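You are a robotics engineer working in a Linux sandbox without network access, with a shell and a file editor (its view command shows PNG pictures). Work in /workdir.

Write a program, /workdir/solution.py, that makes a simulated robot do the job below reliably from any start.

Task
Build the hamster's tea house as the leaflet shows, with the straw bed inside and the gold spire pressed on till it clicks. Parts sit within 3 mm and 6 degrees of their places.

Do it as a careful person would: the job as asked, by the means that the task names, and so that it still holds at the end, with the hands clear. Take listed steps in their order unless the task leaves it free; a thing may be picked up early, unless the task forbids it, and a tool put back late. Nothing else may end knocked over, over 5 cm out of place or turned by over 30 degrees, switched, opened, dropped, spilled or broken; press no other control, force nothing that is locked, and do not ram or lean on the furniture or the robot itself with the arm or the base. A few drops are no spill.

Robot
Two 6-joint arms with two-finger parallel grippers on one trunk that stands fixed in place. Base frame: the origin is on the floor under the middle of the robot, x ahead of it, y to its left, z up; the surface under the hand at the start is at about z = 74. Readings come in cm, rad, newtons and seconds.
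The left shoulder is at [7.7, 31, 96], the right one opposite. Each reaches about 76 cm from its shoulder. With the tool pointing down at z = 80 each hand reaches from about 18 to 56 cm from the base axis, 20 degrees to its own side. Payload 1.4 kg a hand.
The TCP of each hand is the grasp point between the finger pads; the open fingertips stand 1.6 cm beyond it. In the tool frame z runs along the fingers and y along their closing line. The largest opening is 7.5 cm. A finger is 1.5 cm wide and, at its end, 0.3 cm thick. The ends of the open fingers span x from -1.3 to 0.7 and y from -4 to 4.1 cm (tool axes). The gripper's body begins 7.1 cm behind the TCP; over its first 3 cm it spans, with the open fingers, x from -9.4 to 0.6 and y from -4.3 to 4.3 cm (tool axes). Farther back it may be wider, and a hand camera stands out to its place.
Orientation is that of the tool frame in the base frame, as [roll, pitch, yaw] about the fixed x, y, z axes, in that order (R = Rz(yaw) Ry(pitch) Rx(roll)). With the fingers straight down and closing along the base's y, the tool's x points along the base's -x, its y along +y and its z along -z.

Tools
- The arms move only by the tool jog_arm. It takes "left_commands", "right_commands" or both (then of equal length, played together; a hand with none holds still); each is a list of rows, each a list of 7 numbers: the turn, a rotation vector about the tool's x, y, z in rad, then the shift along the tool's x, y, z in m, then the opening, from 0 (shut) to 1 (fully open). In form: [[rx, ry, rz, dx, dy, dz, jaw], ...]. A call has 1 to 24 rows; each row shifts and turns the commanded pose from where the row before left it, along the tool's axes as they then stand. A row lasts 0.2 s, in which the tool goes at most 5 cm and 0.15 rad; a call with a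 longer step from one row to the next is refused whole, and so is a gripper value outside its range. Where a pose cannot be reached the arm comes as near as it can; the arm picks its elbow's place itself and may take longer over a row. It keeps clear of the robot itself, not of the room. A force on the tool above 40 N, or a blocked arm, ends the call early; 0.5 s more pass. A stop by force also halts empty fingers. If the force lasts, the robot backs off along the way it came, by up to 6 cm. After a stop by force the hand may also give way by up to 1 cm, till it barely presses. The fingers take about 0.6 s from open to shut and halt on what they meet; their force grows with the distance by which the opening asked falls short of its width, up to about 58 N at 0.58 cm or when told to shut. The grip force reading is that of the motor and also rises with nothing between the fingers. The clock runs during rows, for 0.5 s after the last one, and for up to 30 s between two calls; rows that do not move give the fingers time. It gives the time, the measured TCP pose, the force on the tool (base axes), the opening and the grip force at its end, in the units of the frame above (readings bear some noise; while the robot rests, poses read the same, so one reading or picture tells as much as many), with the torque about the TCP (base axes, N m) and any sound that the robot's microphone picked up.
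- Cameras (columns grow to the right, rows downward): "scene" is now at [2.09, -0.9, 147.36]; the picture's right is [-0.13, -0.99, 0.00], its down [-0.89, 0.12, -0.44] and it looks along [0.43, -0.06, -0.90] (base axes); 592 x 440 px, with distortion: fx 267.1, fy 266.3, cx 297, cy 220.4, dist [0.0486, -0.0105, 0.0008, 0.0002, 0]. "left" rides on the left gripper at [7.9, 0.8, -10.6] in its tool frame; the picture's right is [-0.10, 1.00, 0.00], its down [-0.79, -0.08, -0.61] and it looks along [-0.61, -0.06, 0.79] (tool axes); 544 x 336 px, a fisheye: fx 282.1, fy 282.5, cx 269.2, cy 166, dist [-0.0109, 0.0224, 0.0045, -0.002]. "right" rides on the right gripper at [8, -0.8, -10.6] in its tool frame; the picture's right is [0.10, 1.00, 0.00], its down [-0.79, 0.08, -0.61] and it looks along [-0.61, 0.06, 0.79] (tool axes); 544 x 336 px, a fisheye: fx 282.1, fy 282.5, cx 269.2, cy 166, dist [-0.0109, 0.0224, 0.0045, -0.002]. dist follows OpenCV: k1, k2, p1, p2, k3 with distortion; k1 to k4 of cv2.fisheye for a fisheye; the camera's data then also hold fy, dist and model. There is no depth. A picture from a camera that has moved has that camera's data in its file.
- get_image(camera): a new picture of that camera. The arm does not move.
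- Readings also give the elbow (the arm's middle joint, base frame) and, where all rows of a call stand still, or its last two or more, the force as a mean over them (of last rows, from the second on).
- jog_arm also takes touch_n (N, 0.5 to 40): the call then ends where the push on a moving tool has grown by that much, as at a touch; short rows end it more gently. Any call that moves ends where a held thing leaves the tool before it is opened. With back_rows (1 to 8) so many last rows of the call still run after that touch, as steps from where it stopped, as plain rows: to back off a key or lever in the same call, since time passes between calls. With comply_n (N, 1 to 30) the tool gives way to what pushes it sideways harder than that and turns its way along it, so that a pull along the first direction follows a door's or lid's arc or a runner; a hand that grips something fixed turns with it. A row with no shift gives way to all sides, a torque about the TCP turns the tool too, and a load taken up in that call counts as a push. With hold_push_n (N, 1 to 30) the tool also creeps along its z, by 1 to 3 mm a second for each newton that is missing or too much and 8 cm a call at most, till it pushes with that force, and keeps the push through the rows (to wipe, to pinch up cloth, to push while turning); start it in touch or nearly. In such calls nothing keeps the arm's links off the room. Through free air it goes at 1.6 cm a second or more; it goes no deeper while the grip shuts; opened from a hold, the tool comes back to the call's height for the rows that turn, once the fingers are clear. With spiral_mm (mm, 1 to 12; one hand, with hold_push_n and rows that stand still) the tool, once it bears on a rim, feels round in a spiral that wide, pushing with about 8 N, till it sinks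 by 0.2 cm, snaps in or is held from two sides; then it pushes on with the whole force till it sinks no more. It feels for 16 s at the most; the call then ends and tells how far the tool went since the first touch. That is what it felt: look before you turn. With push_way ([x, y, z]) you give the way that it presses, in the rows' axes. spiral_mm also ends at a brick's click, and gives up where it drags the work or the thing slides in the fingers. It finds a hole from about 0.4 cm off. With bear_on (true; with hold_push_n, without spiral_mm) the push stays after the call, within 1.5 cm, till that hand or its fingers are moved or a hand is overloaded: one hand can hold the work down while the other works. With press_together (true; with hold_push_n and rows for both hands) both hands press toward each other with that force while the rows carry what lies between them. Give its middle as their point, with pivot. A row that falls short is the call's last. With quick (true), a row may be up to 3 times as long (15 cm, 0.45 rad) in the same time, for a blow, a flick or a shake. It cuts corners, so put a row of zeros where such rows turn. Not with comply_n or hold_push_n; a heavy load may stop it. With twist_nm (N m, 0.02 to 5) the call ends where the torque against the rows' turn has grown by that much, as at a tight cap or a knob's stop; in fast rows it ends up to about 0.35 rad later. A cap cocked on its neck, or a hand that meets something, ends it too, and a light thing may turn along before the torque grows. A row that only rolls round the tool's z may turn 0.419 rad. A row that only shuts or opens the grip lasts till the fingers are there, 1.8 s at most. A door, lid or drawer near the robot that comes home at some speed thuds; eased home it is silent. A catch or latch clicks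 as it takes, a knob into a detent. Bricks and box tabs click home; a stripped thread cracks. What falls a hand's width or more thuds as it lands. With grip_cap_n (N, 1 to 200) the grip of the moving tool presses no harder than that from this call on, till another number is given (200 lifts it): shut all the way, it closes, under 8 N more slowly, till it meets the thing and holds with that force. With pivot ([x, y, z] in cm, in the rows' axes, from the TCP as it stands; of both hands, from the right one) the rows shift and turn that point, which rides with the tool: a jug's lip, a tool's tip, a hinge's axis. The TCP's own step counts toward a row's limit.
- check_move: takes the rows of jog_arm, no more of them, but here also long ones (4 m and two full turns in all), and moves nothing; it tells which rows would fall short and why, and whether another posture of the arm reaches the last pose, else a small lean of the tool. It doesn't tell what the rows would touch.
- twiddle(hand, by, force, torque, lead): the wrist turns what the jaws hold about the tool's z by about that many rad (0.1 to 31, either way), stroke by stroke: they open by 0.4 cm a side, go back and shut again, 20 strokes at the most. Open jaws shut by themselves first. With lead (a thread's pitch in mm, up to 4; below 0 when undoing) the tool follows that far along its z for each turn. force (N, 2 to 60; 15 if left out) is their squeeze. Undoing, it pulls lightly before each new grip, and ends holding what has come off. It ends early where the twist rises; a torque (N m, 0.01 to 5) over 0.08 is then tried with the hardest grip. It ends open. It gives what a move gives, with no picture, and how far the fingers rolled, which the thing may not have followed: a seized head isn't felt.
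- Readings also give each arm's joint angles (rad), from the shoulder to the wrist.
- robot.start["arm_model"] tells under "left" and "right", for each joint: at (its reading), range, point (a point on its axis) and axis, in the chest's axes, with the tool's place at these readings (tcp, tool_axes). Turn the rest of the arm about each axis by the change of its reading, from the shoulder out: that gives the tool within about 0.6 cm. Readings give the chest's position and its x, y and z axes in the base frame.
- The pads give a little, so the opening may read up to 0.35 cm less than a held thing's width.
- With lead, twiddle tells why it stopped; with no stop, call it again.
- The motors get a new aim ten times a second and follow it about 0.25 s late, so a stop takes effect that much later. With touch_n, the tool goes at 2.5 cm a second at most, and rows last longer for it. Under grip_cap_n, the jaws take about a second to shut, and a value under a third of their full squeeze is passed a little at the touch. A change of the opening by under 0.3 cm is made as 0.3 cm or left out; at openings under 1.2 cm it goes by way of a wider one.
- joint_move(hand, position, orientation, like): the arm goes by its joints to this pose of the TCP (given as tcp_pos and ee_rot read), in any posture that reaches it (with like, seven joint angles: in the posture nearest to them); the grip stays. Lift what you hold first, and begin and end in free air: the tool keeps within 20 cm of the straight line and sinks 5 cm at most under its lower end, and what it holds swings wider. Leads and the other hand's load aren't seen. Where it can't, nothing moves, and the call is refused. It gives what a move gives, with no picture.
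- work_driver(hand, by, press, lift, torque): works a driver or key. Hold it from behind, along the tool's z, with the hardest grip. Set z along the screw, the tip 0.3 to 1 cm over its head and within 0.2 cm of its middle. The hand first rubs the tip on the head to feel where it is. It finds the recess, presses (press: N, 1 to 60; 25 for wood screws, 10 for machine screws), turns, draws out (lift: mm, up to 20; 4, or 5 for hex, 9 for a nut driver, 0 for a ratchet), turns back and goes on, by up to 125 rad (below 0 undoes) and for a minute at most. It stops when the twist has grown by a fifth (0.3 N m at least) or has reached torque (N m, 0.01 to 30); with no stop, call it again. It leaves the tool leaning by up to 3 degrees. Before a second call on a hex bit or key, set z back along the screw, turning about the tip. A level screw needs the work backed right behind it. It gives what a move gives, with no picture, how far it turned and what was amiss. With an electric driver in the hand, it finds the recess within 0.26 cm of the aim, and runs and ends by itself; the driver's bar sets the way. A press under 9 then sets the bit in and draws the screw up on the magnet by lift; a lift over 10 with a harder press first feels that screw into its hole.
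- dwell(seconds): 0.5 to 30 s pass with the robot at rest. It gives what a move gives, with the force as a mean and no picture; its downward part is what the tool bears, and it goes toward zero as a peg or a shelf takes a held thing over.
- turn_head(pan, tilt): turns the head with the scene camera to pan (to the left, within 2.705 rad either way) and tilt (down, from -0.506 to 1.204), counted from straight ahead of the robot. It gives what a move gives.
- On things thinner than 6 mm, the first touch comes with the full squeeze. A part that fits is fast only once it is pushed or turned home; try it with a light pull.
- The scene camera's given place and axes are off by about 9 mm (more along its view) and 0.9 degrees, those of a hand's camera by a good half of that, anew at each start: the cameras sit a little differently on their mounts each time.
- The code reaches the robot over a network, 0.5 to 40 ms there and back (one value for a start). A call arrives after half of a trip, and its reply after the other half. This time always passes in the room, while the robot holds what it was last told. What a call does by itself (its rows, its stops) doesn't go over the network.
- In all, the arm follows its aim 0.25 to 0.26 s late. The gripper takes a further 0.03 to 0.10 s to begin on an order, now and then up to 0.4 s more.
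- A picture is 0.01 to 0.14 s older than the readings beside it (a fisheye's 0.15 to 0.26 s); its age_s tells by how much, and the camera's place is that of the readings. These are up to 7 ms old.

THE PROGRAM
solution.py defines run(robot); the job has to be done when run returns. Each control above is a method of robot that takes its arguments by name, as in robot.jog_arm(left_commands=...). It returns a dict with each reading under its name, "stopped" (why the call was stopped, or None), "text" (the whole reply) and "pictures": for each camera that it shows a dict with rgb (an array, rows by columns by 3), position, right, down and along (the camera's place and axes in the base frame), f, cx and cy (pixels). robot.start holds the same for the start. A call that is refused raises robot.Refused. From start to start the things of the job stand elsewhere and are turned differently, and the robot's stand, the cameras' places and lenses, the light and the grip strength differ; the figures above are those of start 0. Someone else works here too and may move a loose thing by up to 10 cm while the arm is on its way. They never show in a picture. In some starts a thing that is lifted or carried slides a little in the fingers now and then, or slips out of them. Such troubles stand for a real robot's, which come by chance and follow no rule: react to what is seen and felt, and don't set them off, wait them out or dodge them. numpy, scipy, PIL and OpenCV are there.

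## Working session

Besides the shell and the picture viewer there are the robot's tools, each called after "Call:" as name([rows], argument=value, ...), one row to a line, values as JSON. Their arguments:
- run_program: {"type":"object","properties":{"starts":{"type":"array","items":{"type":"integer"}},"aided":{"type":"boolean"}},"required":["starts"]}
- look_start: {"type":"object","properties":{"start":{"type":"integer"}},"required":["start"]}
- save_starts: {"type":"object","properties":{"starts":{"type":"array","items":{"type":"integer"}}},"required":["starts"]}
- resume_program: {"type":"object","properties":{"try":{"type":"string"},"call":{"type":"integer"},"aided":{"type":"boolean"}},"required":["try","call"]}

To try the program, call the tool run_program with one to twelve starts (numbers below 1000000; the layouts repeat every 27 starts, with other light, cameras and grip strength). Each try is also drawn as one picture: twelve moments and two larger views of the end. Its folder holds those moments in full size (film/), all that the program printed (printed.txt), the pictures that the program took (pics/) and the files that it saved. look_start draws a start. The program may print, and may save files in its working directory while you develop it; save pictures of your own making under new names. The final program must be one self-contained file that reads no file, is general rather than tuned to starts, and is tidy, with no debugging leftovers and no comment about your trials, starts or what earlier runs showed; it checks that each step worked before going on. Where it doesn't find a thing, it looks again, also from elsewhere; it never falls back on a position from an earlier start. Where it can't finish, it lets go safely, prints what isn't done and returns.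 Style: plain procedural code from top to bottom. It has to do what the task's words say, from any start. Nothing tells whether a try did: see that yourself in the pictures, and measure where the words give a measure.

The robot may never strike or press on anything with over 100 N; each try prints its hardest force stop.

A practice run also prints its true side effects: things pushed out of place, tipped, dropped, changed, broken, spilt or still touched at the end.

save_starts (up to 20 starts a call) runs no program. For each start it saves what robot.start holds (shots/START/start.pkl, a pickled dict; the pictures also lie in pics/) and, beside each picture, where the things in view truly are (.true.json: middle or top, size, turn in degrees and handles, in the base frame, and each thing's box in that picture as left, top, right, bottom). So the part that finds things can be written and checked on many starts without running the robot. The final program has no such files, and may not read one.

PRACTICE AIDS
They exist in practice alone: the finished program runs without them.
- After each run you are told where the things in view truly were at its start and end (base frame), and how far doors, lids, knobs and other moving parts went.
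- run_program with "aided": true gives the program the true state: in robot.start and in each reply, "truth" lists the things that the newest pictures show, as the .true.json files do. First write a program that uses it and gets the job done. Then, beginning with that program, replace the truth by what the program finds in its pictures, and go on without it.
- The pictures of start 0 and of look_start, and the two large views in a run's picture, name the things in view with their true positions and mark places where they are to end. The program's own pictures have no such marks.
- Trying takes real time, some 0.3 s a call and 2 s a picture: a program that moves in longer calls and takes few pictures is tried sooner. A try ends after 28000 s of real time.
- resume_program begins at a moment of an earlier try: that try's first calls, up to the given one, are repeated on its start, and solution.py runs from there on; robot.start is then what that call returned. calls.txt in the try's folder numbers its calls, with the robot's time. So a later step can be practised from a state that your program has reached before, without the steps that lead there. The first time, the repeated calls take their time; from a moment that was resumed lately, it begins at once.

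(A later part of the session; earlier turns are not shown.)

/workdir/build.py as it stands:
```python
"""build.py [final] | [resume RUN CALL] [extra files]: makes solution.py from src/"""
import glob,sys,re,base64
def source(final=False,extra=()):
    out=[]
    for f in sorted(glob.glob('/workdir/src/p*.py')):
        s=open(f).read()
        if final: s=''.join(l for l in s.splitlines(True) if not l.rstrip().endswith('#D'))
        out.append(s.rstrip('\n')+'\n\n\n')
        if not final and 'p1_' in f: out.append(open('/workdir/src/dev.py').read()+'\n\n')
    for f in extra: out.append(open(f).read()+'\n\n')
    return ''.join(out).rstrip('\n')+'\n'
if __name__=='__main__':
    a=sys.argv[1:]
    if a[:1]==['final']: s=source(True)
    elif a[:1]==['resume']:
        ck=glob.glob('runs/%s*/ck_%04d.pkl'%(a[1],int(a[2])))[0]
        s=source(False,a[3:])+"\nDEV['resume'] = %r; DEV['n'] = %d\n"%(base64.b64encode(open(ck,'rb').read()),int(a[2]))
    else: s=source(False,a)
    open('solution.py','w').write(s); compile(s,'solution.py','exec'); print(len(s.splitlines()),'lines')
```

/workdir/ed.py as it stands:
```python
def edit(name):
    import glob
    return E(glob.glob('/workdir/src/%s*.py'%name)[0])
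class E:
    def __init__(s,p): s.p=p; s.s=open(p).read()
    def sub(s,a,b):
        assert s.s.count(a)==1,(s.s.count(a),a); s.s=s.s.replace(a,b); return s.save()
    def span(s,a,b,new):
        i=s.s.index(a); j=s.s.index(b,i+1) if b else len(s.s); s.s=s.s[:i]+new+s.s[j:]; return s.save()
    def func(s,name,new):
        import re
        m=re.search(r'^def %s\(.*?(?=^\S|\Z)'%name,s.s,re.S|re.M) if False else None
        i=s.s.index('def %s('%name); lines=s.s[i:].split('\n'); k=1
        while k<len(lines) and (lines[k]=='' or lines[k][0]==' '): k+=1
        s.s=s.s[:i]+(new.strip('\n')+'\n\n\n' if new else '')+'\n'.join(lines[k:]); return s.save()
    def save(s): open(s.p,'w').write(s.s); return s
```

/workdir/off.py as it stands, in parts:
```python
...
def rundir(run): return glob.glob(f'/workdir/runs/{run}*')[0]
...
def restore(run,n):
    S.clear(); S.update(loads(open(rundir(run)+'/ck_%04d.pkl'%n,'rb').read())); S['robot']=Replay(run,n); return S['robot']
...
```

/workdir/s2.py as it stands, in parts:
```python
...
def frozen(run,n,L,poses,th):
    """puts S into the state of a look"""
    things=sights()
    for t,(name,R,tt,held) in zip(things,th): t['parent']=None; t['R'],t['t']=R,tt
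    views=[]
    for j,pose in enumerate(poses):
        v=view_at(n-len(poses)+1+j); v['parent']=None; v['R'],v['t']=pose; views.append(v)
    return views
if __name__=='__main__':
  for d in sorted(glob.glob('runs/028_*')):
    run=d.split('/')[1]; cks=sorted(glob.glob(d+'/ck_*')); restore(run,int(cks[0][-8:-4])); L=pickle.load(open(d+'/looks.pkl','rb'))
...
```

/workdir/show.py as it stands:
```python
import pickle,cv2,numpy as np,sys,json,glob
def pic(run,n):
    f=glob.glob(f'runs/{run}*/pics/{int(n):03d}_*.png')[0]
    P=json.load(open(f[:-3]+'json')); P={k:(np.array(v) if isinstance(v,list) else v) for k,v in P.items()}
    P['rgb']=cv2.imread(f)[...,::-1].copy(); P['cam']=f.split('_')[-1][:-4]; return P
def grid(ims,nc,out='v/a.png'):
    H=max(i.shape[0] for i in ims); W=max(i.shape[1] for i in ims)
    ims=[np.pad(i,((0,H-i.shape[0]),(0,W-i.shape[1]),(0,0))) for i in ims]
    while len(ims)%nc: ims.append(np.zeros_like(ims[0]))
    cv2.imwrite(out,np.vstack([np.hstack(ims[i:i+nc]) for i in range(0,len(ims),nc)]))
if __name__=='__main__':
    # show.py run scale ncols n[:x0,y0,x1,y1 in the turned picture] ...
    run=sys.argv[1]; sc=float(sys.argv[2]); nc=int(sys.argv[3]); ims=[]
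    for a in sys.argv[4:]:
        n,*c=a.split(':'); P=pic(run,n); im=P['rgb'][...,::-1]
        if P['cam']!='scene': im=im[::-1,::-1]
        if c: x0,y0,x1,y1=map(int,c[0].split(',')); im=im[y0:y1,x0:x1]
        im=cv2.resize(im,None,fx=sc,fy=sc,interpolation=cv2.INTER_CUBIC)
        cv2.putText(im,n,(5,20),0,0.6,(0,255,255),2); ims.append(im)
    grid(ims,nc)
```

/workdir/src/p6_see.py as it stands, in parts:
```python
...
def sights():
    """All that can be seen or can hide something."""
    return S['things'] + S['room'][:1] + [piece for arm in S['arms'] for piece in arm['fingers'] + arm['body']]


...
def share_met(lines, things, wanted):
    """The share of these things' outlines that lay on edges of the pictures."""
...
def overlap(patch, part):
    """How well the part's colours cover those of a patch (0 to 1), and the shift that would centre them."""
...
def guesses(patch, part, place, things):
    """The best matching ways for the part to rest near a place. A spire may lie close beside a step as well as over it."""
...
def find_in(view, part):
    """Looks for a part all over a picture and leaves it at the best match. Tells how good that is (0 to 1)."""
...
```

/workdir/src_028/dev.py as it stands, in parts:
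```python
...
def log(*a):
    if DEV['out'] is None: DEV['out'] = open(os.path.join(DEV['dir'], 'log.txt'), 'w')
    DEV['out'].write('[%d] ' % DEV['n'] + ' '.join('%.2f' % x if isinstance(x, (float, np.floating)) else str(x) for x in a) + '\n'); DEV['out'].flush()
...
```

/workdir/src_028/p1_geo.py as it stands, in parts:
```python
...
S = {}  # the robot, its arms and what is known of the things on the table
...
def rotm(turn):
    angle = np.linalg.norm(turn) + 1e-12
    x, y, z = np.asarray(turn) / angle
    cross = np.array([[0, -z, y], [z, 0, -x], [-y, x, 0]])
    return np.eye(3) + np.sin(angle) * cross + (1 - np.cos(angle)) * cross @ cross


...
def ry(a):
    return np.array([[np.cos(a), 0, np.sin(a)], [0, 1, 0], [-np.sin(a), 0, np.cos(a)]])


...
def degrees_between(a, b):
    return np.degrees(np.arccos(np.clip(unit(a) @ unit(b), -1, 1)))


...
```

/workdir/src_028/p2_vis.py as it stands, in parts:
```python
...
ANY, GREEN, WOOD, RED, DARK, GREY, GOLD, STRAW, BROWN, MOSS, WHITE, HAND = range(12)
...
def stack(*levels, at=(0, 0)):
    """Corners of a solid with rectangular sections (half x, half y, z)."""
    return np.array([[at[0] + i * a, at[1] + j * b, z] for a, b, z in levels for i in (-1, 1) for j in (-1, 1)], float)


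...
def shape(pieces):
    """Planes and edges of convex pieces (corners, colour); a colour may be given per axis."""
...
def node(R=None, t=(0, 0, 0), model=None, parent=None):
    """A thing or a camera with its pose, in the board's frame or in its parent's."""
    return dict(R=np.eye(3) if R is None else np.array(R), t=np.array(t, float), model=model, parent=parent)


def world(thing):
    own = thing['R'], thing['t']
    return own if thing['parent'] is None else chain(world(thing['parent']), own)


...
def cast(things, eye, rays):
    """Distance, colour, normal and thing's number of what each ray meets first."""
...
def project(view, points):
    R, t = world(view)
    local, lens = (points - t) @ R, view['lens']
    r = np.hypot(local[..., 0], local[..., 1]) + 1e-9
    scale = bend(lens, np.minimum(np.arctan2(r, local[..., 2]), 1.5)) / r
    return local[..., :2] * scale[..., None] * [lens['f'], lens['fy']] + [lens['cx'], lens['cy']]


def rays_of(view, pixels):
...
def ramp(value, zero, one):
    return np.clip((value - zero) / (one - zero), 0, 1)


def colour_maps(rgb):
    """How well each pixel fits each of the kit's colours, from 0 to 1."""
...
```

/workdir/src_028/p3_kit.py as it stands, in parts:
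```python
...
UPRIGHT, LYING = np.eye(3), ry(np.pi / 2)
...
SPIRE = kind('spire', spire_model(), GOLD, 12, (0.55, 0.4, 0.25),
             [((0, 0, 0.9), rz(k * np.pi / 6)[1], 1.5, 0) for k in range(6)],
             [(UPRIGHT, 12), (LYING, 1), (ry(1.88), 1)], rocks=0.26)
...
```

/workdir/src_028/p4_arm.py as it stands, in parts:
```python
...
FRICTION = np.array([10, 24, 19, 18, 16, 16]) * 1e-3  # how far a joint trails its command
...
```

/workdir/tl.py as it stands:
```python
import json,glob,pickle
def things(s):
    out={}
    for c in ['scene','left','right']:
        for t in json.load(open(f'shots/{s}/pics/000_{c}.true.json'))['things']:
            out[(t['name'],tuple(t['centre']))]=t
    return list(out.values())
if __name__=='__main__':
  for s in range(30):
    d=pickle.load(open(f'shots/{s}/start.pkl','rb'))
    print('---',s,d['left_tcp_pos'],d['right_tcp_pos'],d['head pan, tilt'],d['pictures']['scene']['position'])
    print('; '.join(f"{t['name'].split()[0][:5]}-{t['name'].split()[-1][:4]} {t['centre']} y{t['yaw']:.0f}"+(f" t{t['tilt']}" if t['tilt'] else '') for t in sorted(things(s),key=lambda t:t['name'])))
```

```bash
cd /workdir; cat > e9.py <<'E'
from ed import edit
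p=edit('p3')
p.sub("[(UPRIGHT, 12), (LYING, 1), (ry(1.88), 1)]","[(UPRIGHT, 12), (ry(1.88), 1), (LYING, 1)]")
p=edit('p4')
p.sub('''    """Brings a point of the tool to rest within slack of the goal, in free air."""
''','''    """Brings a point of the tool to rest within slack of the goal, in free air."""
    arm['stick'][1, 1] = min(arm['stick'][1, 1], 1.8 * FRICTION[1])  # too hard a tap downward would strike what is below
''')
p=edit('p6')
p.sub('''    lens = {key: picture.get(key) for key in ('f', 'fy', 'cx', 'cy', 'dist', 'model')}
    return dict(node(parent=parent), lens=lens, rgb=rgb, maps=colour_maps(rgb))
''','''    lens, maps = {key: picture.get(key) for key in ('f', 'fy', 'cx', 'cy', 'dist', 'model')}, colour_maps(rgb)
    if S['parts']['spire'][0]['parent'] is not None:  # the spire mirrors the fingers that hold it
        maps[GOLD] = np.maximum(maps[GOLD], maps[HAND])
    return dict(node(parent=parent), lens=lens, rgb=rgb, maps=maps)
''')
p.sub('''    known = cv2.dilate(np.isin(colour, (sort['colour'], HAND)).astype(np.uint8), np.ones((3, 3), np.uint8))
''','''    known = np.isin(colour, (sort['colour'], HAND)) + 0.7 * (sort is SPIRE) * (colour == WOOD)  # warm light gilds wood
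    known = cv2.dilate(known.astype(np.float32), np.ones((3, 3), np.uint8))
''')
p.sub('''        found = []
        for face, turns in sort['rests']:
            for yaw''','''        for face, turns in sort['rests']:
            found = []
            for yaw''')
p.sub('''        best += sorted(found, key=lambda guess: -guess[0])[:4]
    return best
''','''            best += sorted(found, key=lambda guess: -guess[0])[:max(4 // len(sort['rests']), 2)]
    return sorted(best, key=lambda guess: -guess[0])
''')
p.sub('''        for first, part['R'], part['t'] in [(overlap(patch, before)[0], *world(before))] + guesses(patch, part, place, solid):
''','''        tries = [(overlap(patch, before)[0], *world(before))] + guesses(patch, part, place, solid)
        for number, (first, part['R'], part['t']) in enumerate(tries):
''')
p.sub('''share_met(lines, things + [part], [part])) / 2
''','''share_met(lines, things + [part], [part])) / 2 + 0.05 * (number == 0)
''')
p.sub('''"""Looks for a part all over a picture and leaves it at the best match. Tells how good that is (0 to 1)."""''',
'''"""Looks for a part all over a picture and leaves it at the best match, or as it was if that is nearly as good.
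    Tells how good the match is (0 to 1)."""''')
E
python3 e9.py; cat > s3.py <<'E'
# find_in for the spire on all recorded single looks of the spire step
from off import *
from s2 import frozen
import re
for run in sys.argv[1:]:
    d=rundir(run); cks=sorted(glob.glob(d+'/ck_*')); restore(run,int(cks[0][-8:-4])); L=pickle.load(open(d+'/looks.pkl','rb'))
    old={}
    for l in open(d+'/log.txt'):
        m=re.match(r'\[(\d+)\] find spire (\S+) t \[(.*?)\] r \[(.*?)\]',l)
        if m: old[int(m[1])]=(float(m[2]),np.array(m[3].split(),float),degrees_between(rotm(np.radians(np.array(m[4].split(),float)))[:,2],Z))
    p=S['parts']['spire'][0]
    for n,poses,th,gain in L:
        if n in old and len(poses)==1 and n>12 and n<int(os.environ.get('TO',9999)):
            S['gain']=dict(gain); v=frozen(run,n,L,poses,th)[0]; t0=time.time()
            m=find_in(v,p)
            if max(m,old[n][0])>0.38: print(run[9:],n,'old %.2f'%old[n][0],old[n][1].round(1),'%.0f'%old[n][2],'| new %.2f'%m,p['t'].round(1),'%.0f'%degrees_between(p['R'][:,2],Z),'%.1fs'%(time.time()-t0),flush=True)
E
(TO=1560 python3 s3.py 028_start118 > v/s3a.txt &  TO=1300 python3 s3.py 028_start62 028_start114 028_start65 028_start90 > v/s3b.txt; wait); cat v/s3a.txt v/s3b.txt
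```

```text
118 30 old 0.75 [-16.4  -6.   -0.6] 108 | new 0.80 [-16.4  -6.   -0.6] 108 0.9s
118 37 old 0.81 [-16.5  -6.   -0.6] 108 | new 0.85 [-16.5  -6.   -0.6] 108 0.6s
118 43 old 0.81 [-16.3  -6.1  -0.6] 108 | new 0.81 [-16.3  -6.1  -0.6] 108 0.9s
118 51 old 0.80 [-16.4  -6.   -1. ] 90 | new 0.80 [-16.3  -6.   -1. ] 90 0.8s
118 110 old 0.84 [-17.6  -7.2  -0.6] 108 | new 0.88 [-17.6  -7.2  -0.6] 108 0.7s
118 116 old 0.85 [-17.6  -7.2  -0.6] 108 | new 0.88 [-17.6  -7.2  -0.6] 108 0.6s
118 150 old 0.82 [-12.8  -7.4   1.1] 108 | new 0.82 [-12.8  -7.4   1.1] 108 0.9s
118 1205 old 0.80 [-12.9  -7.5   1. ] 108 | new 0.85 [-12.9  -7.5   1. ] 108 0.5s
118 1237 old 0.89 [ -8.3 -15.4  -0.1] 6 | new 0.94 [ -8.3 -15.4  -0.1] 6 0.8s
118 1243 old 0.62 [ -8.8 -14.9   1. ] 108 | new 0.62 [ -8.8 -14.9   1.1] 108 0.8s
118 1257 old 0.40 [ -3.  -33.    0.7] 90 | new 0.41 [ -3.  -33.    0.7] 90 0.7s
118 1262 old 0.42 [ -3.1 -33.2   0.7] 90 | new 0.43 [ -3.1 -33.2   0.7] 90 0.8s
118 1267 old 0.38 [ -8.5 -31.7   0.7] 90 | new 0.41 [ -8.9 -15.3   1. ] 108 0.5s
118 1272 old 0.41 [8.2 0.8 0.7] 90 | new 0.49 [ 8.1 -0.3 -0. ] 0 0.8s
118 1282 old 0.33 [-9.3 23.   2.1] 108 | new 0.41 [ -8.6 -14.7   1. ] 108 0.5s
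118 1287 old 0.55 [ -8.2 -15.4   1.1] 108 | new 0.58 [ -8.3 -15.5  -0. ] 0 0.8s
118 1293 old 0.38 [ 1.1 -8.4  0.7] 90 | new 0.44 [ 1.1 -8.4  0.7] 90 0.6s
118 1298 old 0.67 [ -7.8 -14.7   0.7] 90 | new 0.67 [ -7.8 -14.7   0.7] 90 0.5s
118 1303 old 0.47 [ -3.  -30.7   0.7] 90 | new 0.49 [ -3.  -30.7   0.7] 90 0.8s
118 1316 old 0.00 [ -3.  -30.5   0.7] 90 | new 0.41 [-1.4 -8.3  0.7] 90 0.6s
118 1326 old 0.52 [ -8.2 -15.3   1.1] 108 | new 0.55 [ -8.5 -16.1   0.7] 90 0.7s
118 1331 old 0.38 [ 2.2 -8.6  0.7] 90 | new 0.39 [ 1.  -8.2  0.7] 90 0.9s
118 1351 old 0.39 [ 8.3 -2.   0.7] 90 | new 0.49 [ 8.1 -1.2 -0. ] 0 0.5s
118 1361 old 0.70 [ -7.8 -14.7   0.7] 90 | new 0.70 [ -7.8 -14.7   0.7] 90 0.5s
118 1366 old 0.40 [ -3.  -31.    0.7] 90 | new 0.41 [ -3.  -31.    0.7] 90 1.1s
118 1371 old 0.43 [-1.4 24.   0.7] 90 | new 0.47 [ 4.7 29.7  0.7] 90 0.8s
118 1376 old 0.46 [-7.6 21.3  1.1] 108 | new 0.49 [-7.6 21.3  1.1] 108 0.8s
118 1381 old 0.45 [ 4.6 26.6  0.7] 90 | new 0.47 [-1.4 18.5  0.7] 90 1.0s
118 1386 old 0.43 [ 4.6 30.7  0.7] 90 | new 0.46 [ 4.4 33.   1.1] 108 0.9s
118 1399 old 0.63 [ -8.1 -15.1   0.7] 90 | new 0.66 [ -8.3 -15.7  -0. ] 0 0.6s
118 1404 old 0.45 [ -3.  -30.8   0.7] 90 | new 0.47 [ -3.  -30.8   0.7] 90 0.9s
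118 1422 old 0.38 [ -8.5 -31.5   0.7] 90 | new 0.41 [ -8.7 -34.1   0.7] 90 0.5s
118 1427 old 0.43 [ -8.3 -15.5   1.1] 108 | new 0.55 [ -8.3 -15.4  -0. ] 0 0.7s
118 1442 old 0.43 [ -3.2 -33.3   1.1] 108 | new 0.33 [ 0.2 -8.1  0. ] 0 0.9s
118 1447 old 0.31 [8.2 0.3 0.7] 90 | new 0.44 [ 8.1 -1.2 -0. ] 0 0.5s
118 1452 old 0.42 [ -8.5 -31.    1.1] 108 | new 0.43 [ -8.5 -31.    1.1] 108 0.5s
118 1457 old 0.67 [ -7.8 -14.7   0.7] 90 | new 0.69 [ -8.1 -15.1   0.7] 90 0.6s
118 1462 old 0.47 [ -3.  -30.7   0.7] 90 | new 0.49 [ -3.  -30.7   0.7] 90 0.8s
118 1480 old 0.40 [ -8.5 -31.6   0.7] 90 | new 0.41 [ -8.5 -31.6   0.7] 90 0.5s
118 1485 old 0.46 [ -8.2 -15.4   1.1] 108 | new 0.59 [ -8.3 -15.4  -0. ] 0 0.8s
118 1490 old 0.37 [ 0.7 -8.4  0.7] 90 | new 0.45 [-1.3 -8.3  1.1] 108 0.9s
118 1505 old 0.45 [ -3.  -33.4   0.7] 90 | new 0.41 [ -8.2 -15.3  -0. ] 0 1.1s
118 1515 old 0.39 [8.2 0.9 0.7] 90 | new 0.34 [ 8.1 -1.6  1.1] 108 1.0s
118 1525 old 0.67 [ -8.4 -16.4   0.7] 90 | new 0.69 [ -8.2 -15.4  -0. ] 0 0.6s
118 1535 old 0.47 [-1.4 24.1  0.7] 90 | new 0.51 [-1.5 23.8  1.1] 108 0.6s
118 1540 old 0.42 [ 4.4 28.7  0.7] 90 | new 0.43 [ 4.4 28.7  0.7] 90 0.6s
118 1545 old 0.45 [-7.6 23.3  1.1] 108 | new 0.49 [-7.6 21.4  1.1] 108 0.8s
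118 1550 old 0.43 [ 4.6 26.8  0.7] 90 | new 0.47 [ 4.6 32.8  0.7] 90 0.9s
118 1555 old 0.38 [ 5.  33.4  1.1] 108 | new 0.49 [ 5.  29.5  1.1] 108 0.9s
62 62 old 0.42 [ 18.4 -34.8  -1.7] 0 | new 0.42 [ 18.4 -34.8  -1.7] 0 0.4s
62 67 old 0.43 [ -8.1 -31.6   0.7] 90 | new 0.00 [  0.   0. -50.] 0 0.9s
62 72 old 0.34 [ 17.5 -34.8  -1.7] 0 | new 0.43 [ 15.2 -31.   -0. ] 12 0.9s
62 78 old 0.62 [ 19.3 -37.   -1.7] 0 | new 0.63 [ 19.3 -37.7  -1. ] 90 0.5s
62 84 old 0.72 [ 19.3 -37.5  -0.6] 108 | new 0.72 [ 19.3 -37.5  -0.6] 108 0.5s
62 1154 old 0.71 [ 19.2 -37.7  -0.6] 108 | new 0.76 [ 19.2 -37.7  -0.6] 108 0.5s
62 1195 old 0.63 [ -7. -17.   1.] 108 | new 0.63 [ -7.  -17.    1.1] 108 1.1s
62 1201 old 0.77 [ -7.  -17.    0.7] 90 | new 0.80 [ -7.  -17.1   1. ] 108 0.9s
62 1207 old 0.89 [ -7. -17.   1.] 107 | new 0.87 [ -7.  -17.1   1. ] 107 0.8s
62 1243 old 0.69 [ -7.2 -16.8   0.7] 90 | new 0.73 [ -7.2 -16.8   0.7] 90 0.8s
62 1250 old 0.88 [ -7.2 -16.8   1. ] 107 | new 0.89 [ -7.2 -16.8   1. ] 107 0.8s
62 1279 old 0.67 [ -7.2 -16.6   1. ] 108 | new 0.70 [ -7.2 -16.6   0.7] 90 1.0s
62 1284 old 0.76 [ -7.2 -16.7   0.7] 90 | new 0.79 [ -7.2 -16.7   1. ] 108 0.9s
114 30 old 0.68 [ 18.  -25.4  -1. ] 90 | new 0.68 [ 18.  -25.4  -1. ] 90 0.9s
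114 35 old 0.72 [ 18. -25.  -1.] 90 | new 0.72 [ 18. -25.  -1.] 90 0.7s
114 1123 old 0.74 [ 18.1 -24.8  -1. ] 90 | new 0.77 [ 18.1 -24.8  -1. ] 90 0.7s
114 1151 old 0.60 [-2.5 16.9  1.1] 108 | new 0.66 [-2.5 16.9  0.8] 90 1.2s
114 1158 old 0.76 [-2.4 16.9  1. ] 108 | new 0.83 [-2.4 16.9  1.1] 108 0.8s
114 1201 old 0.69 [-2.6 17.5  1. ] 108 | new 0.76 [-2.6 17.5  1.1] 108 0.7s
114 1207 old 0.76 [-2.7 17.4  1. ] 107 | new 0.81 [-2.7 17.4  1. ] 107 0.8s
114 1223 old 0.76 [-2.6 17.5  0.7] 90 | new 0.80 [-2.8 17.4  1. ] 107 0.8s
114 1234 old 0.52 [-2.6 17.5  0.8] 91 | new 0.64 [-2.6 17.5  0.8] 91 1.1s
114 1263 old 0.54 [  0.4 -16.3   0.1] 5 | new 0.59 [  0.5 -16.3   0.1] 5 0.6s
65 30 old 0.82 [-15.4  -0.9   1.1] 108 | new 0.85 [-15.4  -0.9   1.1] 108 1.0s
65 970 old 0.80 [-15.5  -0.6   0.7] 90 | new 0.80 [-15.5  -0.6   0.7] 90 0.9s
65 1012 old 0.74 [ 2.2 15.7  0.8] 90 | new 0.79 [ 2.2 15.7  0.8] 90 0.8s
65 1017 old 0.81 [ 2.2 15.7  0.8] 90 | new 0.86 [ 2.2 15.7  0.8] 90 0.8s
65 1050 old 0.81 [-7.  17.2  1.1] 108 | new 0.81 [-7.  17.2  1.1] 108 0.8s
65 1056 old 0.81 [-7.  17.2  0.8] 90 | new 0.82 [-7.  17.2  1. ] 108 0.8s
65 1066 old 0.73 [-6.8 17.5  1. ] 108 | new 0.82 [-6.9 17.4  1. ] 108 1.0s
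65 1100 old 0.78 [-6.8 17.1  0.7] 90 | new 0.83 [-6.8 17.1  0.7] 90 1.0s
65 1107 old 0.64 [-6.8 17.1  0.7] 90 | new 0.79 [-6.8 17.1  0.7] 90 0.7s
65 1110 old 0.00 [-6.8 17.1  0.7] 90 | new 0.59 [-6.8 17.1  0.7] 90 0.9s
90 30 old 0.84 [-14.5  -9.8   1.1] 108 | new 0.88 [-14.5  -9.8   1.1] 108 0.7s
90 1171 old 0.91 [-14.7  -9.6   0.7] 90 | new 0.91 [-14.7  -9.6   0.7] 90 1.1s
90 1208 old 0.79 [ -5.4 -19.9   0.8] 90 | new 0.84 [ -5.4 -19.9   0.8] 90 0.9s
90 1213 old 0.78 [ -5.3 -19.9   0.7] 90 | new 0.83 [ -5.4 -19.9   0.7] 90 1.2s
90 1238 old 0.80 [-12.3  19.4  -0.1] 12 | new 0.92 [-12.3  19.4  -0.1] 12 1.0s
90 1243 old 0.72 [-12.2  19.6   0. ] 0 | new 0.76 [-12.2  19.5  -0.1] 7 1.0s
90 1286 old 0.66 [ -4.4 -19.8   0.2] 4 | new 0.71 [ -4.4 -19.8   0.2] 4 1.1s
90 1291 old 0.72 [ -4.4 -19.8   0.1] 2 | new 0.77 [ -4.4 -19.8   0.1] 2 0.9s
```

```bash
cd /workdir; cat > s4.py <<'E'
from off import *
from s2 import frozen
run=sys.argv[1]; at=np.array(eval(sys.argv[2]),float); ims=[]
d=rundir(run); cks=sorted(glob.glob(d+'/ck_*')); restore(run,int(cks[0][-8:-4])); L=pickle.load(open(d+'/looks.pkl','rb'))
p=S['parts']['spire'][0]
for n,poses,th,gain in L:
    if str(n) in sys.argv[3:]:
        S['gain']=dict(gain); v=frozen(run,n,L,poses,th)[0]; c=project(v,at).astype(int); h=32; sc=4
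        for im in (np.clip(v['rgb'],0,255)[...,::-1]/255.,np.dstack([v['maps'][GOLD],v['maps'][GOLD],np.maximum(v['maps'][GOLD],v['maps'][GREEN]*.3)])):
            a=np.pad((255*im**.8).astype('u1'),((h,h),(h,h),(0,0)))[max(c[1],0):max(c[1],0)+2*h,max(c[0],0):max(c[0],0)+2*h][::-1,::-1]
            a=cv2.resize(a,None,fx=sc,fy=sc,interpolation=cv2.INTER_CUBIC); cv2.putText(a,str(n),(5,20),0,0.6,(0,255,255),2); ims.append(a)
        print(n,S['gain'])
grid(ims,6)
E
python3 s4.py 028_start118 "(-8.3,-15.4,1.2)" 1237 1243 1250 1287 1298 1326 1399 1427 1525 | head -1
```

```text
1237 {'left': array([1.  , 0.99, 0.97]), 'right': array([1.16, 1.02, 0.94]), 'scene': array([1.09, 1.09, 1.03])}
```

View /workdir/v/a.png

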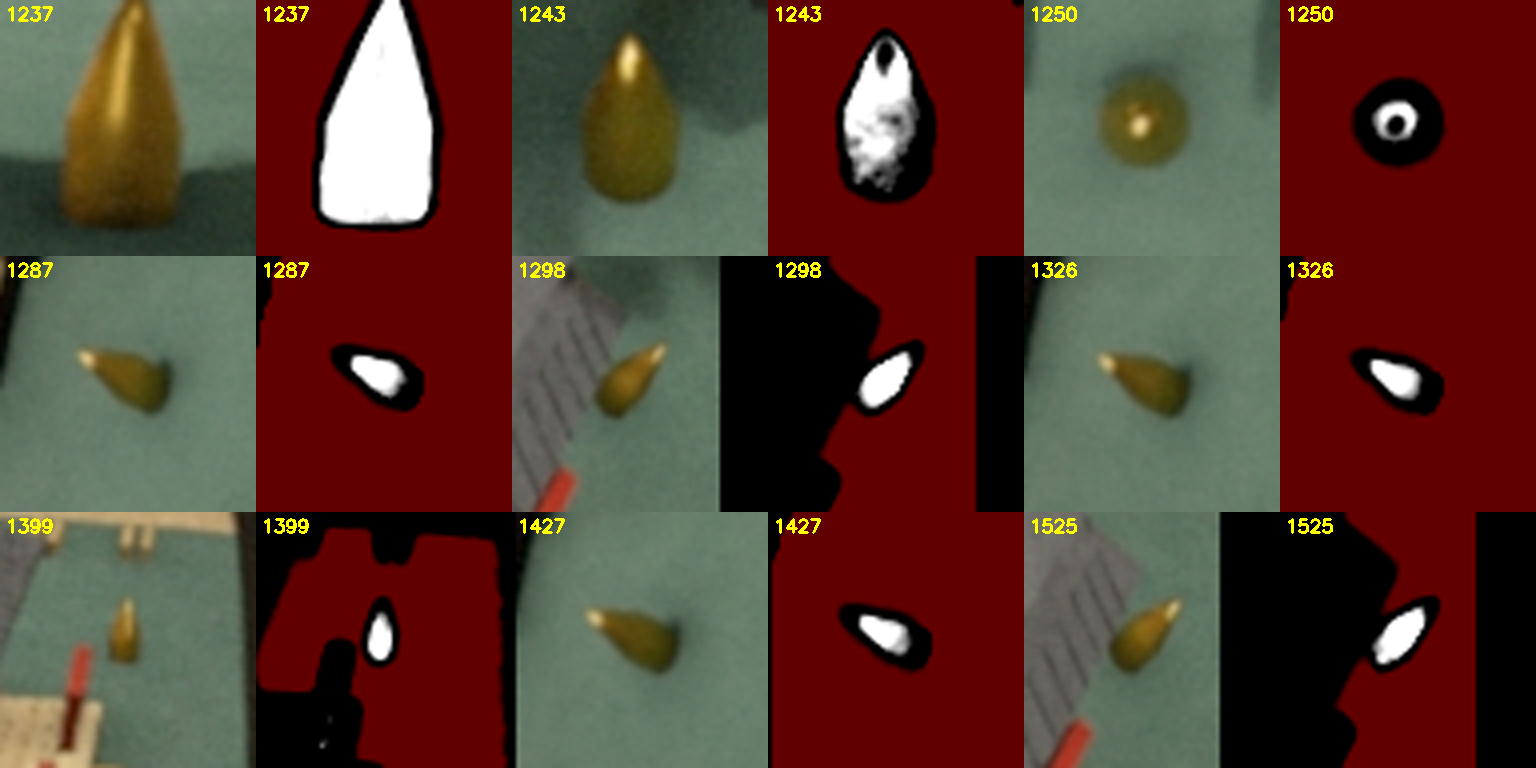

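```bash
cd /workdir; cat > s5.py <<'E'
# colour statistics of model-predicted pixels
from off import *
from s2 import frozen
import re
rng=np.random.default_rng(0); H={}
def add(k,rgb): H.setdefault(k,[]).append(rgb[rng.permutation(len(rgb))[:400]])
for d in sorted(glob.glob('runs/028_*')):
    run=d.split('/')[1]
    if run[9:]=='55': continue
    cks=sorted(glob.glob(d+'/ck_*')); restore(run,int(cks[0][-8:-4])); L=pickle.load(open(d+'/looks.pkl','rb'))
    good={}
    for l in open(d+'/log.txt'):
        m=re.match(r'\[(\d+)\]   part (spire|bed) (\S+)',l)
        if m and float(m[3])>.72: good[int(m[1])]=m[2]
    L=[l for l in L if l[0] in good and len(l[1])==1]
    for n,poses,th,gain in L:
        S['gain']=dict(gain); S['parts']['spire'][0]['parent']=None; v=frozen(run,n,L,poses,th)[0]
        px=np.stack(np.meshgrid(np.arange(0,544,2),np.arange(0,336,2)),-1); things=sights()
        far,col,nor,which=cast(things,v['t'],rays_of(v,px.reshape(-1,2))); col=col.reshape(px.shape[:2]); rgb=cv2.GaussianBlur(v['rgb'],(0,0),.7)[::2,::2]
        up=(nor[:,2]>.8).reshape(col.shape); er=lambda m: cv2.erode(m.astype('u1'),np.ones((3,3),'u1'))>0
        sp=S['parts']['spire'][0]
        if good[n]=='spire': add('spire_up' if sp['R'][2,2]>.9 else 'spire_ly',rgb[er(col==GOLD)])
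        else: add('straw',rgb[er(col==STRAW)])
        add('wood_top',rgb[er((col==WOOD)&up)]); add('wood_side',rgb[er((col==WOOD)&~up)]); add('green',rgb[er(col==GREEN)]); add('table',rgb[er((which.reshape(col.shape)==len(S['things'])))])
ims=[]
for k,v in H.items():
    c=np.vstack(v); warm,blue=np.log((c[:,[0,2]]+8)/(c[:,[1]]+8)).T
    h=np.histogram2d(blue,warm,[np.linspace(-2,.4,121),np.linspace(-.5,1.1,81)])[0]
    im=cv2.applyColorMap((255*(h/h.max())**.35).astype('u1'),cv2.COLORMAP_INFERNO); im=cv2.resize(im,None,fx=4,fy=4,interpolation=cv2.INTER_NEAREST)
    for w in np.arange(-.4,1.1,.2): x=int((w+.5)*200); cv2.line(im,(x,0),(x,479),(90,90,90),1); cv2.putText(im,'%.1f'%w,(x-10,470),0,.35,(255,255,255),1)
    for b in np.arange(-1.8,.3,.3): y=int((b+2)*200); cv2.line(im,(0,y),(319,y),(90,90,90),1); cv2.putText(im,'%.1f'%b,(0,y-2),0,.35,(255,255,255),1)
    cv2.putText(im,k,(60,20),0,.6,(0,255,255),2); ims.append(im)
pickle.dump(H,open('v/cols.pkl','wb')); grid(ims,4)
E
time python3 s5.py
```

```text
real	0m30.891s
user	0m41.390s
sys	0m0.904s
```

View /workdir/v/a.png

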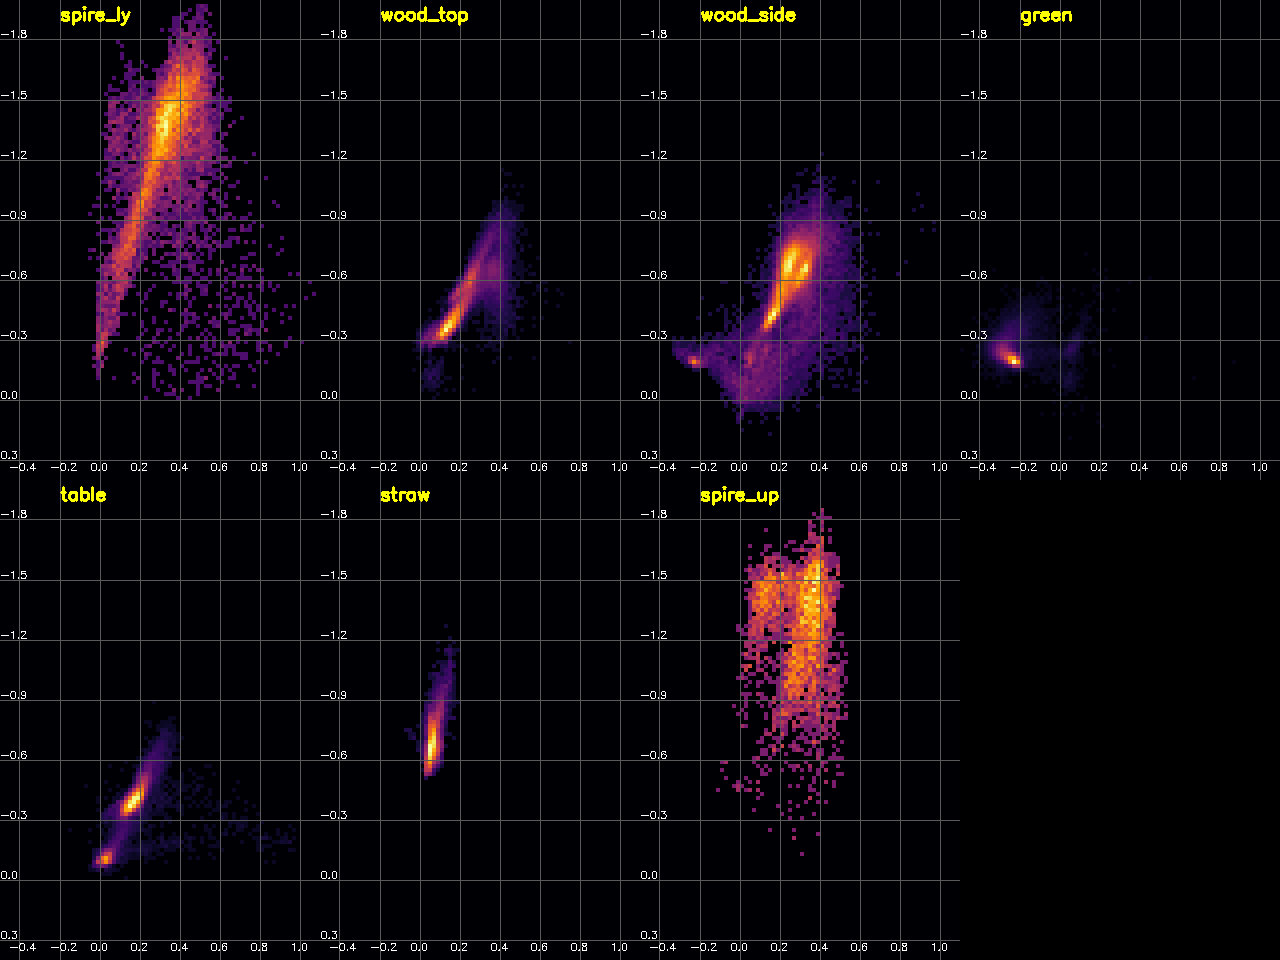

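```bash
cd /workdir; cat > e9.py <<'E'
from ed import edit
p=edit('p2')
p.sub("ramp(blue, -0.6, -0.95) * ramp(warm, 0.1, 0.2) * ramp(warm, 0.8, 0.6)","ramp(-blue - warm, 0.4, 0.68) * np.maximum(ramp(warm, 0.1, 0.2), ramp(blue, -0.7, -1.05)) * ramp(warm, 0.8, 0.6)")
p=edit('p6')
p.sub('''    known = np.isin(colour, (sort['colour'], HAND)) + 0.7 * (sort is SPIRE) * (colour == WOOD)  # warm light gilds wood
    known = cv2.dilate(known.astype(np.float32), np.ones((3, 3), np.uint8))
''','''    alike = (sort['colour'], HAND, STRAW if sort is SPIRE else HAND)
    known = cv2.dilate(np.isin(colour, alike).astype(np.uint8), np.ones((3, 3), np.uint8))
''')
E
python3 e9.py; sed -i 's/m=find_in(v,p)/p["t"]=-50*Z; m=find_in(v,p)/' s3.py; (TO=1560 python3 s3.py 028_start118 > v/s3a.txt &  TO=1300 python3 s3.py 028_start62 028_start114 028_start65 028_start90 > v/s3b.txt; wait); cat v/s3a.txt v/s3b.txt | awk '{gsub(/ +/," ");gsub(/\[ /,"[");$NF="";print}' | awk '!/new 0.[0-2]/'
```

```text
118 30 old 0.75 [-16.4 -6. -0.6] 108 | new 0.73 [-16.4 -6. -0.6] 108 
118 37 old 0.81 [-16.5 -6. -0.6] 108 | new 0.81 [-16.5 -6. -0.6] 108 
118 43 old 0.81 [-16.3 -6.1 -0.6] 108 | new 0.82 [-16.3 -6.1 -0.6] 108 
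118 51 old 0.80 [-16.4 -6. -1. ] 90 | new 0.75 [-16.3 -6. -1. ] 90 
118 110 old 0.84 [-17.6 -7.2 -0.6] 108 | new 0.78 [-17.6 -7.2 -0.6] 108 
118 116 old 0.85 [-17.6 -7.2 -0.6] 108 | new 0.79 [-17.6 -7.2 -0.6] 108 
118 150 old 0.82 [-12.8 -7.4 1.1] 108 | new 0.81 [-12.8 -7.4 1.1] 108 
118 1205 old 0.80 [-12.9 -7.5 1. ] 108 | new 0.83 [-12.9 -7.5 1. ] 108 
118 1237 old 0.89 [-8.3 -15.4 -0.1] 6 | new 0.88 [-8.2 -15.5 -0. ] 0 
118 1243 old 0.62 [-8.8 -14.9 1. ] 108 | new 0.79 [-8.2 -15.4 -0. ] 0 
118 1250 old 0.33 [-1.7 -8.3 0.7] 90 | new 0.72 [-8.2 -15.4 -0. ] 0 
118 1257 old 0.40 [-3. -33. 0.7] 90 | new 0.65 [-8.2 -15.4 -0. ] 0 
118 1262 old 0.42 [-3.1 -33.2 0.7] 90 | new 0.69 [-8.2 -15.4 -0. ] 0 
118 1267 old 0.38 [-8.5 -31.7 0.7] 90 | new 0.70 [-8.2 -15.4 0. ] 0 
118 1282 old 0.33 [-9.3 23. 2.1] 108 | new 0.58 [-8.2 -15.4 0. ] 0 
118 1287 old 0.55 [-8.2 -15.4 1.1] 108 | new 0.71 [-8.5 -16.2 0.7] 90 
118 1293 old 0.38 [1.1 -8.4 0.7] 90 | new 0.67 [-8.2 -15.4 -0. ] 0 
118 1298 old 0.67 [-7.8 -14.7 0.7] 90 | new 0.75 [-8. -14.8 0.7] 90 
118 1303 old 0.47 [-3. -30.7 0.7] 90 | new 0.70 [-8.2 -15.4 -0. ] 0 
118 1316 old 0.00 [-3. -30.5 0.7] 90 | new 0.73 [-8.2 -16.2 1.1] 108 
118 1321 old 0.37 [-8.6 -34.1 0.7] 90 | new 0.59 [-8.2 -15.5 0. ] 0 
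118 1326 old 0.52 [-8.2 -15.3 1.1] 108 | new 0.77 [-8.6 -16.1 0.7] 90 
118 1331 old 0.38 [2.2 -8.6 0.7] 90 | new 0.66 [-8.2 -15.4 -0. ] 0 
118 1346 old 0.38 [-3.1 -33.2 0.7] 90 | new 0.70 [-8.2 -15.4 -0. ] 0 
118 1356 old 0.35 [-8.4 -31.2 0.7] 90 | new 0.48 [-7.5 -16.3 0.7] 90 
118 1361 old 0.70 [-7.8 -14.7 0.7] 90 | new 0.75 [-8. -14.9 0.7] 90 
118 1366 old 0.40 [-3. -31. 0.7] 90 | new 0.69 [-8.2 -15.4 -0. ] 0 
118 1376 old 0.46 [-7.6 21.3 1.1] 108 | new 0.42 [-7.1 21.3 1.8] 99 
118 1381 old 0.45 [4.6 26.6 0.7] 90 | new 0.41 [4.6 26.6 0.7] 90 
118 1399 old 0.63 [-8.1 -15.1 0.7] 90 | new 0.67 [-8.3 -15.5 -0. ] 0 
118 1404 old 0.45 [-3. -30.8 0.7] 90 | new 0.69 [-8.2 -15.4 -0. ] 0 
118 1417 old 0.00 [-2.9 -30.7 0.7] 90 | new 0.75 [-8.2 -15.4 -0. ] 0 
118 1427 old 0.43 [-8.3 -15.5 1.1] 108 | new 0.73 [-8.6 -16. 0.7] 90 
118 1442 old 0.43 [-3.2 -33.3 1.1] 108 | new 0.66 [-8.2 -15.4 -0. ] 0 
118 1452 old 0.42 [-8.5 -31. 1.1] 108 | new 0.48 [-7.5 -16.3 0.7] 90 
118 1457 old 0.67 [-7.8 -14.7 0.7] 90 | new 0.76 [-8.1 -14.6 0.7] 90 
118 1462 old 0.47 [-3. -30.7 0.7] 90 | new 0.68 [-8.2 -15.4 -0. ] 0 
118 1475 old 0.00 [-3. -30.2 0.7] 90 | new 0.74 [-8.2 -16.2 1.1] 108 
118 1485 old 0.46 [-8.2 -15.4 1.1] 108 | new 0.74 [-8.3 -15.4 -0. ] 0 
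118 1490 old 0.37 [0.7 -8.4 0.7] 90 | new 0.66 [-8.2 -15.4 -0. ] 0 
118 1505 old 0.45 [-3. -33.4 0.7] 90 | new 0.70 [-8.2 -15.4 -0. ] 0 
118 1510 old 0.00 [-3. -33.4 0.7] 90 | new 0.76 [-8.2 -16.2 1.1] 108 
118 1525 old 0.67 [-8.4 -16.4 0.7] 90 | new 0.77 [-8. -14.9 0.7] 90 
118 1530 old 0.19 [1.6 -8.2 0.7] 90 | new 0.65 [-8.2 -15.4 -0. ] 0 
118 1535 old 0.47 [-1.4 24.1 0.7] 90 | new 0.37 [-1.4 22. 0.7] 90 
118 1545 old 0.45 [-7.6 23.3 1.1] 108 | new 0.47 [-7.6 21. 1.1] 108 
62 62 old 0.42 [18.4 -34.8 -1.7] 0 | new 0.41 [18.4 -34.8 -1.7] 0 
62 72 old 0.34 [17.5 -34.8 -1.7] 0 | new 0.41 [14.9 -31. -0. ] 20 
62 78 old 0.62 [19.3 -37. -1.7] 0 | new 0.67 [19.2 -37.6 -0.6] 108 
62 84 old 0.72 [19.3 -37.5 -0.6] 108 | new 0.71 [19.3 -37.5 -0.6] 108 
62 1154 old 0.71 [19.2 -37.7 -0.6] 108 | new 0.77 [19.2 -37.7 -0.6] 108 
62 1195 old 0.63 [-7. -17. 1.] 108 | new 0.65 [-7. -17. 1.1] 108 
62 1201 old 0.77 [-7. -17. 0.7] 90 | new 0.79 [-7. -17. 0.7] 90 
62 1207 old 0.89 [-7. -17. 1.] 107 | new 0.89 [-7. -17.1 1. ] 107 
62 1243 old 0.69 [-7.2 -16.8 0.7] 90 | new 0.71 [-7.2 -16.8 0.7] 90 
62 1250 old 0.88 [-7.2 -16.8 1. ] 107 | new 0.89 [-7.2 -16.8 1. ] 107 
62 1279 old 0.67 [-7.2 -16.6 1. ] 108 | new 0.69 [-7.2 -16.6 1. ] 108 
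62 1284 old 0.76 [-7.2 -16.7 0.7] 90 | new 0.77 [-7.1 -16.7 0.7] 90 
114 30 old 0.68 [18. -25.4 -1. ] 90 | new 0.67 [18. -25.4 -1. ] 90 
114 35 old 0.72 [18. -25. -1.] 90 | new 0.74 [18. -25. -0.6] 108 
114 1123 old 0.74 [18.1 -24.8 -1. ] 90 | new 0.74 [18.1 -24.9 -0.7] 108 
114 1151 old 0.60 [-2.5 16.9 1.1] 108 | new 0.64 [-2.5 16.9 1.1] 108 
114 1158 old 0.76 [-2.4 16.9 1. ] 108 | new 0.80 [-2.4 16.9 1.1] 108 
114 1201 old 0.69 [-2.6 17.5 1. ] 108 | new 0.72 [-2.6 17.5 1.1] 108 
114 1207 old 0.76 [-2.7 17.4 1. ] 107 | new 0.76 [-2.7 17.4 1.1] 108 
114 1223 old 0.76 [-2.6 17.5 0.7] 90 | new 0.78 [-2.6 17.5 0.7] 90 
114 1234 old 0.52 [-2.6 17.5 0.8] 91 | new 0.54 [-2.6 17.5 0.7] 90 
114 1258 old 0.00 [0.7 -16.5 0.1] 16 | new 0.69 [0.4 -16.3 -0. ] 0 
114 1263 old 0.54 [0.4 -16.3 0.1] 5 | new 0.79 [0.5 -16.3 -0. ] 0 
65 30 old 0.82 [-15.4 -0.9 1.1] 108 | new 0.82 [-15.4 -0.9 1.1] 108 
65 970 old 0.80 [-15.5 -0.6 0.7] 90 | new 0.79 [-15.5 -0.6 0.7] 90 
65 1012 old 0.74 [2.2 15.7 0.8] 90 | new 0.85 [2.3 15.7 0.7] 90 
65 1017 old 0.81 [2.2 15.7 0.8] 90 | new 0.89 [2.3 15.7 0.7] 90 
65 1050 old 0.81 [-7. 17.2 1.1] 108 | new 0.81 [-7. 17.2 1.1] 108 
65 1056 old 0.81 [-7. 17.2 0.8] 90 | new 0.83 [-7. 17.1 0.7] 90 
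65 1066 old 0.73 [-6.8 17.5 1. ] 108 | new 0.75 [-6.8 17.4 1. ] 108 
65 1100 old 0.78 [-6.8 17.1 0.7] 90 | new 0.79 [-6.8 17.1 0.7] 90 
65 1107 old 0.64 [-6.8 17.1 0.7] 90 | new 0.65 [-7.6 16.2 0.7] 90 
65 1110 old 0.00 [-6.8 17.1 0.7] 90 | new 0.48 [-7.4 16.5 0.7] 90 
90 30 old 0.84 [-14.5 -9.8 1.1] 108 | new 0.85 [-14.5 -9.8 1.1] 108 
90 1171 old 0.91 [-14.7 -9.6 0.7] 90 | new 0.90 [-14.7 -9.6 0.7] 90 
90 1208 old 0.79 [-5.4 -19.9 0.8] 90 | new 0.89 [-5.3 -19.9 0.7] 90 
90 1213 old 0.78 [-5.3 -19.9 0.7] 90 | new 0.80 [-5.4 -19.9 0.7] 90 
90 1238 old 0.80 [-12.3 19.4 -0.1] 12 | new 0.82 [-12.2 19.5 -0. ] 0 
90 1243 old 0.72 [-12.2 19.6 0. ] 0 | new 0.77 [-12.2 19.6 0. ] 0 
90 1286 old 0.66 [-4.4 -19.8 0.2] 4 | new 0.87 [-4.3 -19.8 -0. ] 0 
90 1291 old 0.72 [-4.4 -19.8 0.1] 2 | new 0.87 [-4.3 -19.7 -0. ] 0 
```

```bash
cd /workdir; for f in runs/0*/log.txt; do awk -v f=$f '/=====/{c=$3" "$4" "$5" "$6} /\] gap /{g=$1} /\] plan /{p=$1} /left the tool/{print substr(f,6,13), c, "gap at", g, $1, $6,$7,$8}' $f; done; echo; for k in post wall railing bed "wide roof" storey "pointed roof" spire; do echo -n "$k: "; cat runs/0*/log.txt | grep -c "===== step [0-9]* $k"; done
```

```text
016_start3/lo step 14 spire robot gap at [1458] [1973] row 11 (left
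017_start39/l step 0 bed robot gap at [195] [197] row 9 (left
018_start56/l step 11 wide roof gap at [1598] [1599] row 7 (right
028_start114/ step 11 wide roof gap at [886] [888] row 5 (right
028_start114/ step 11 wide roof gap at [915] [917] row 6 (right
028_start118/ surveyed robot t 41.60 gap at  [102] row 10 (left
028_start62/l step 13 pointed roof gap at [1075] [1076] row 5 (right

post: 138
wall: 122
railing: 52
bed: 50
wide roof: 28
storey: 24
pointed roof: 24
spire: 23
```

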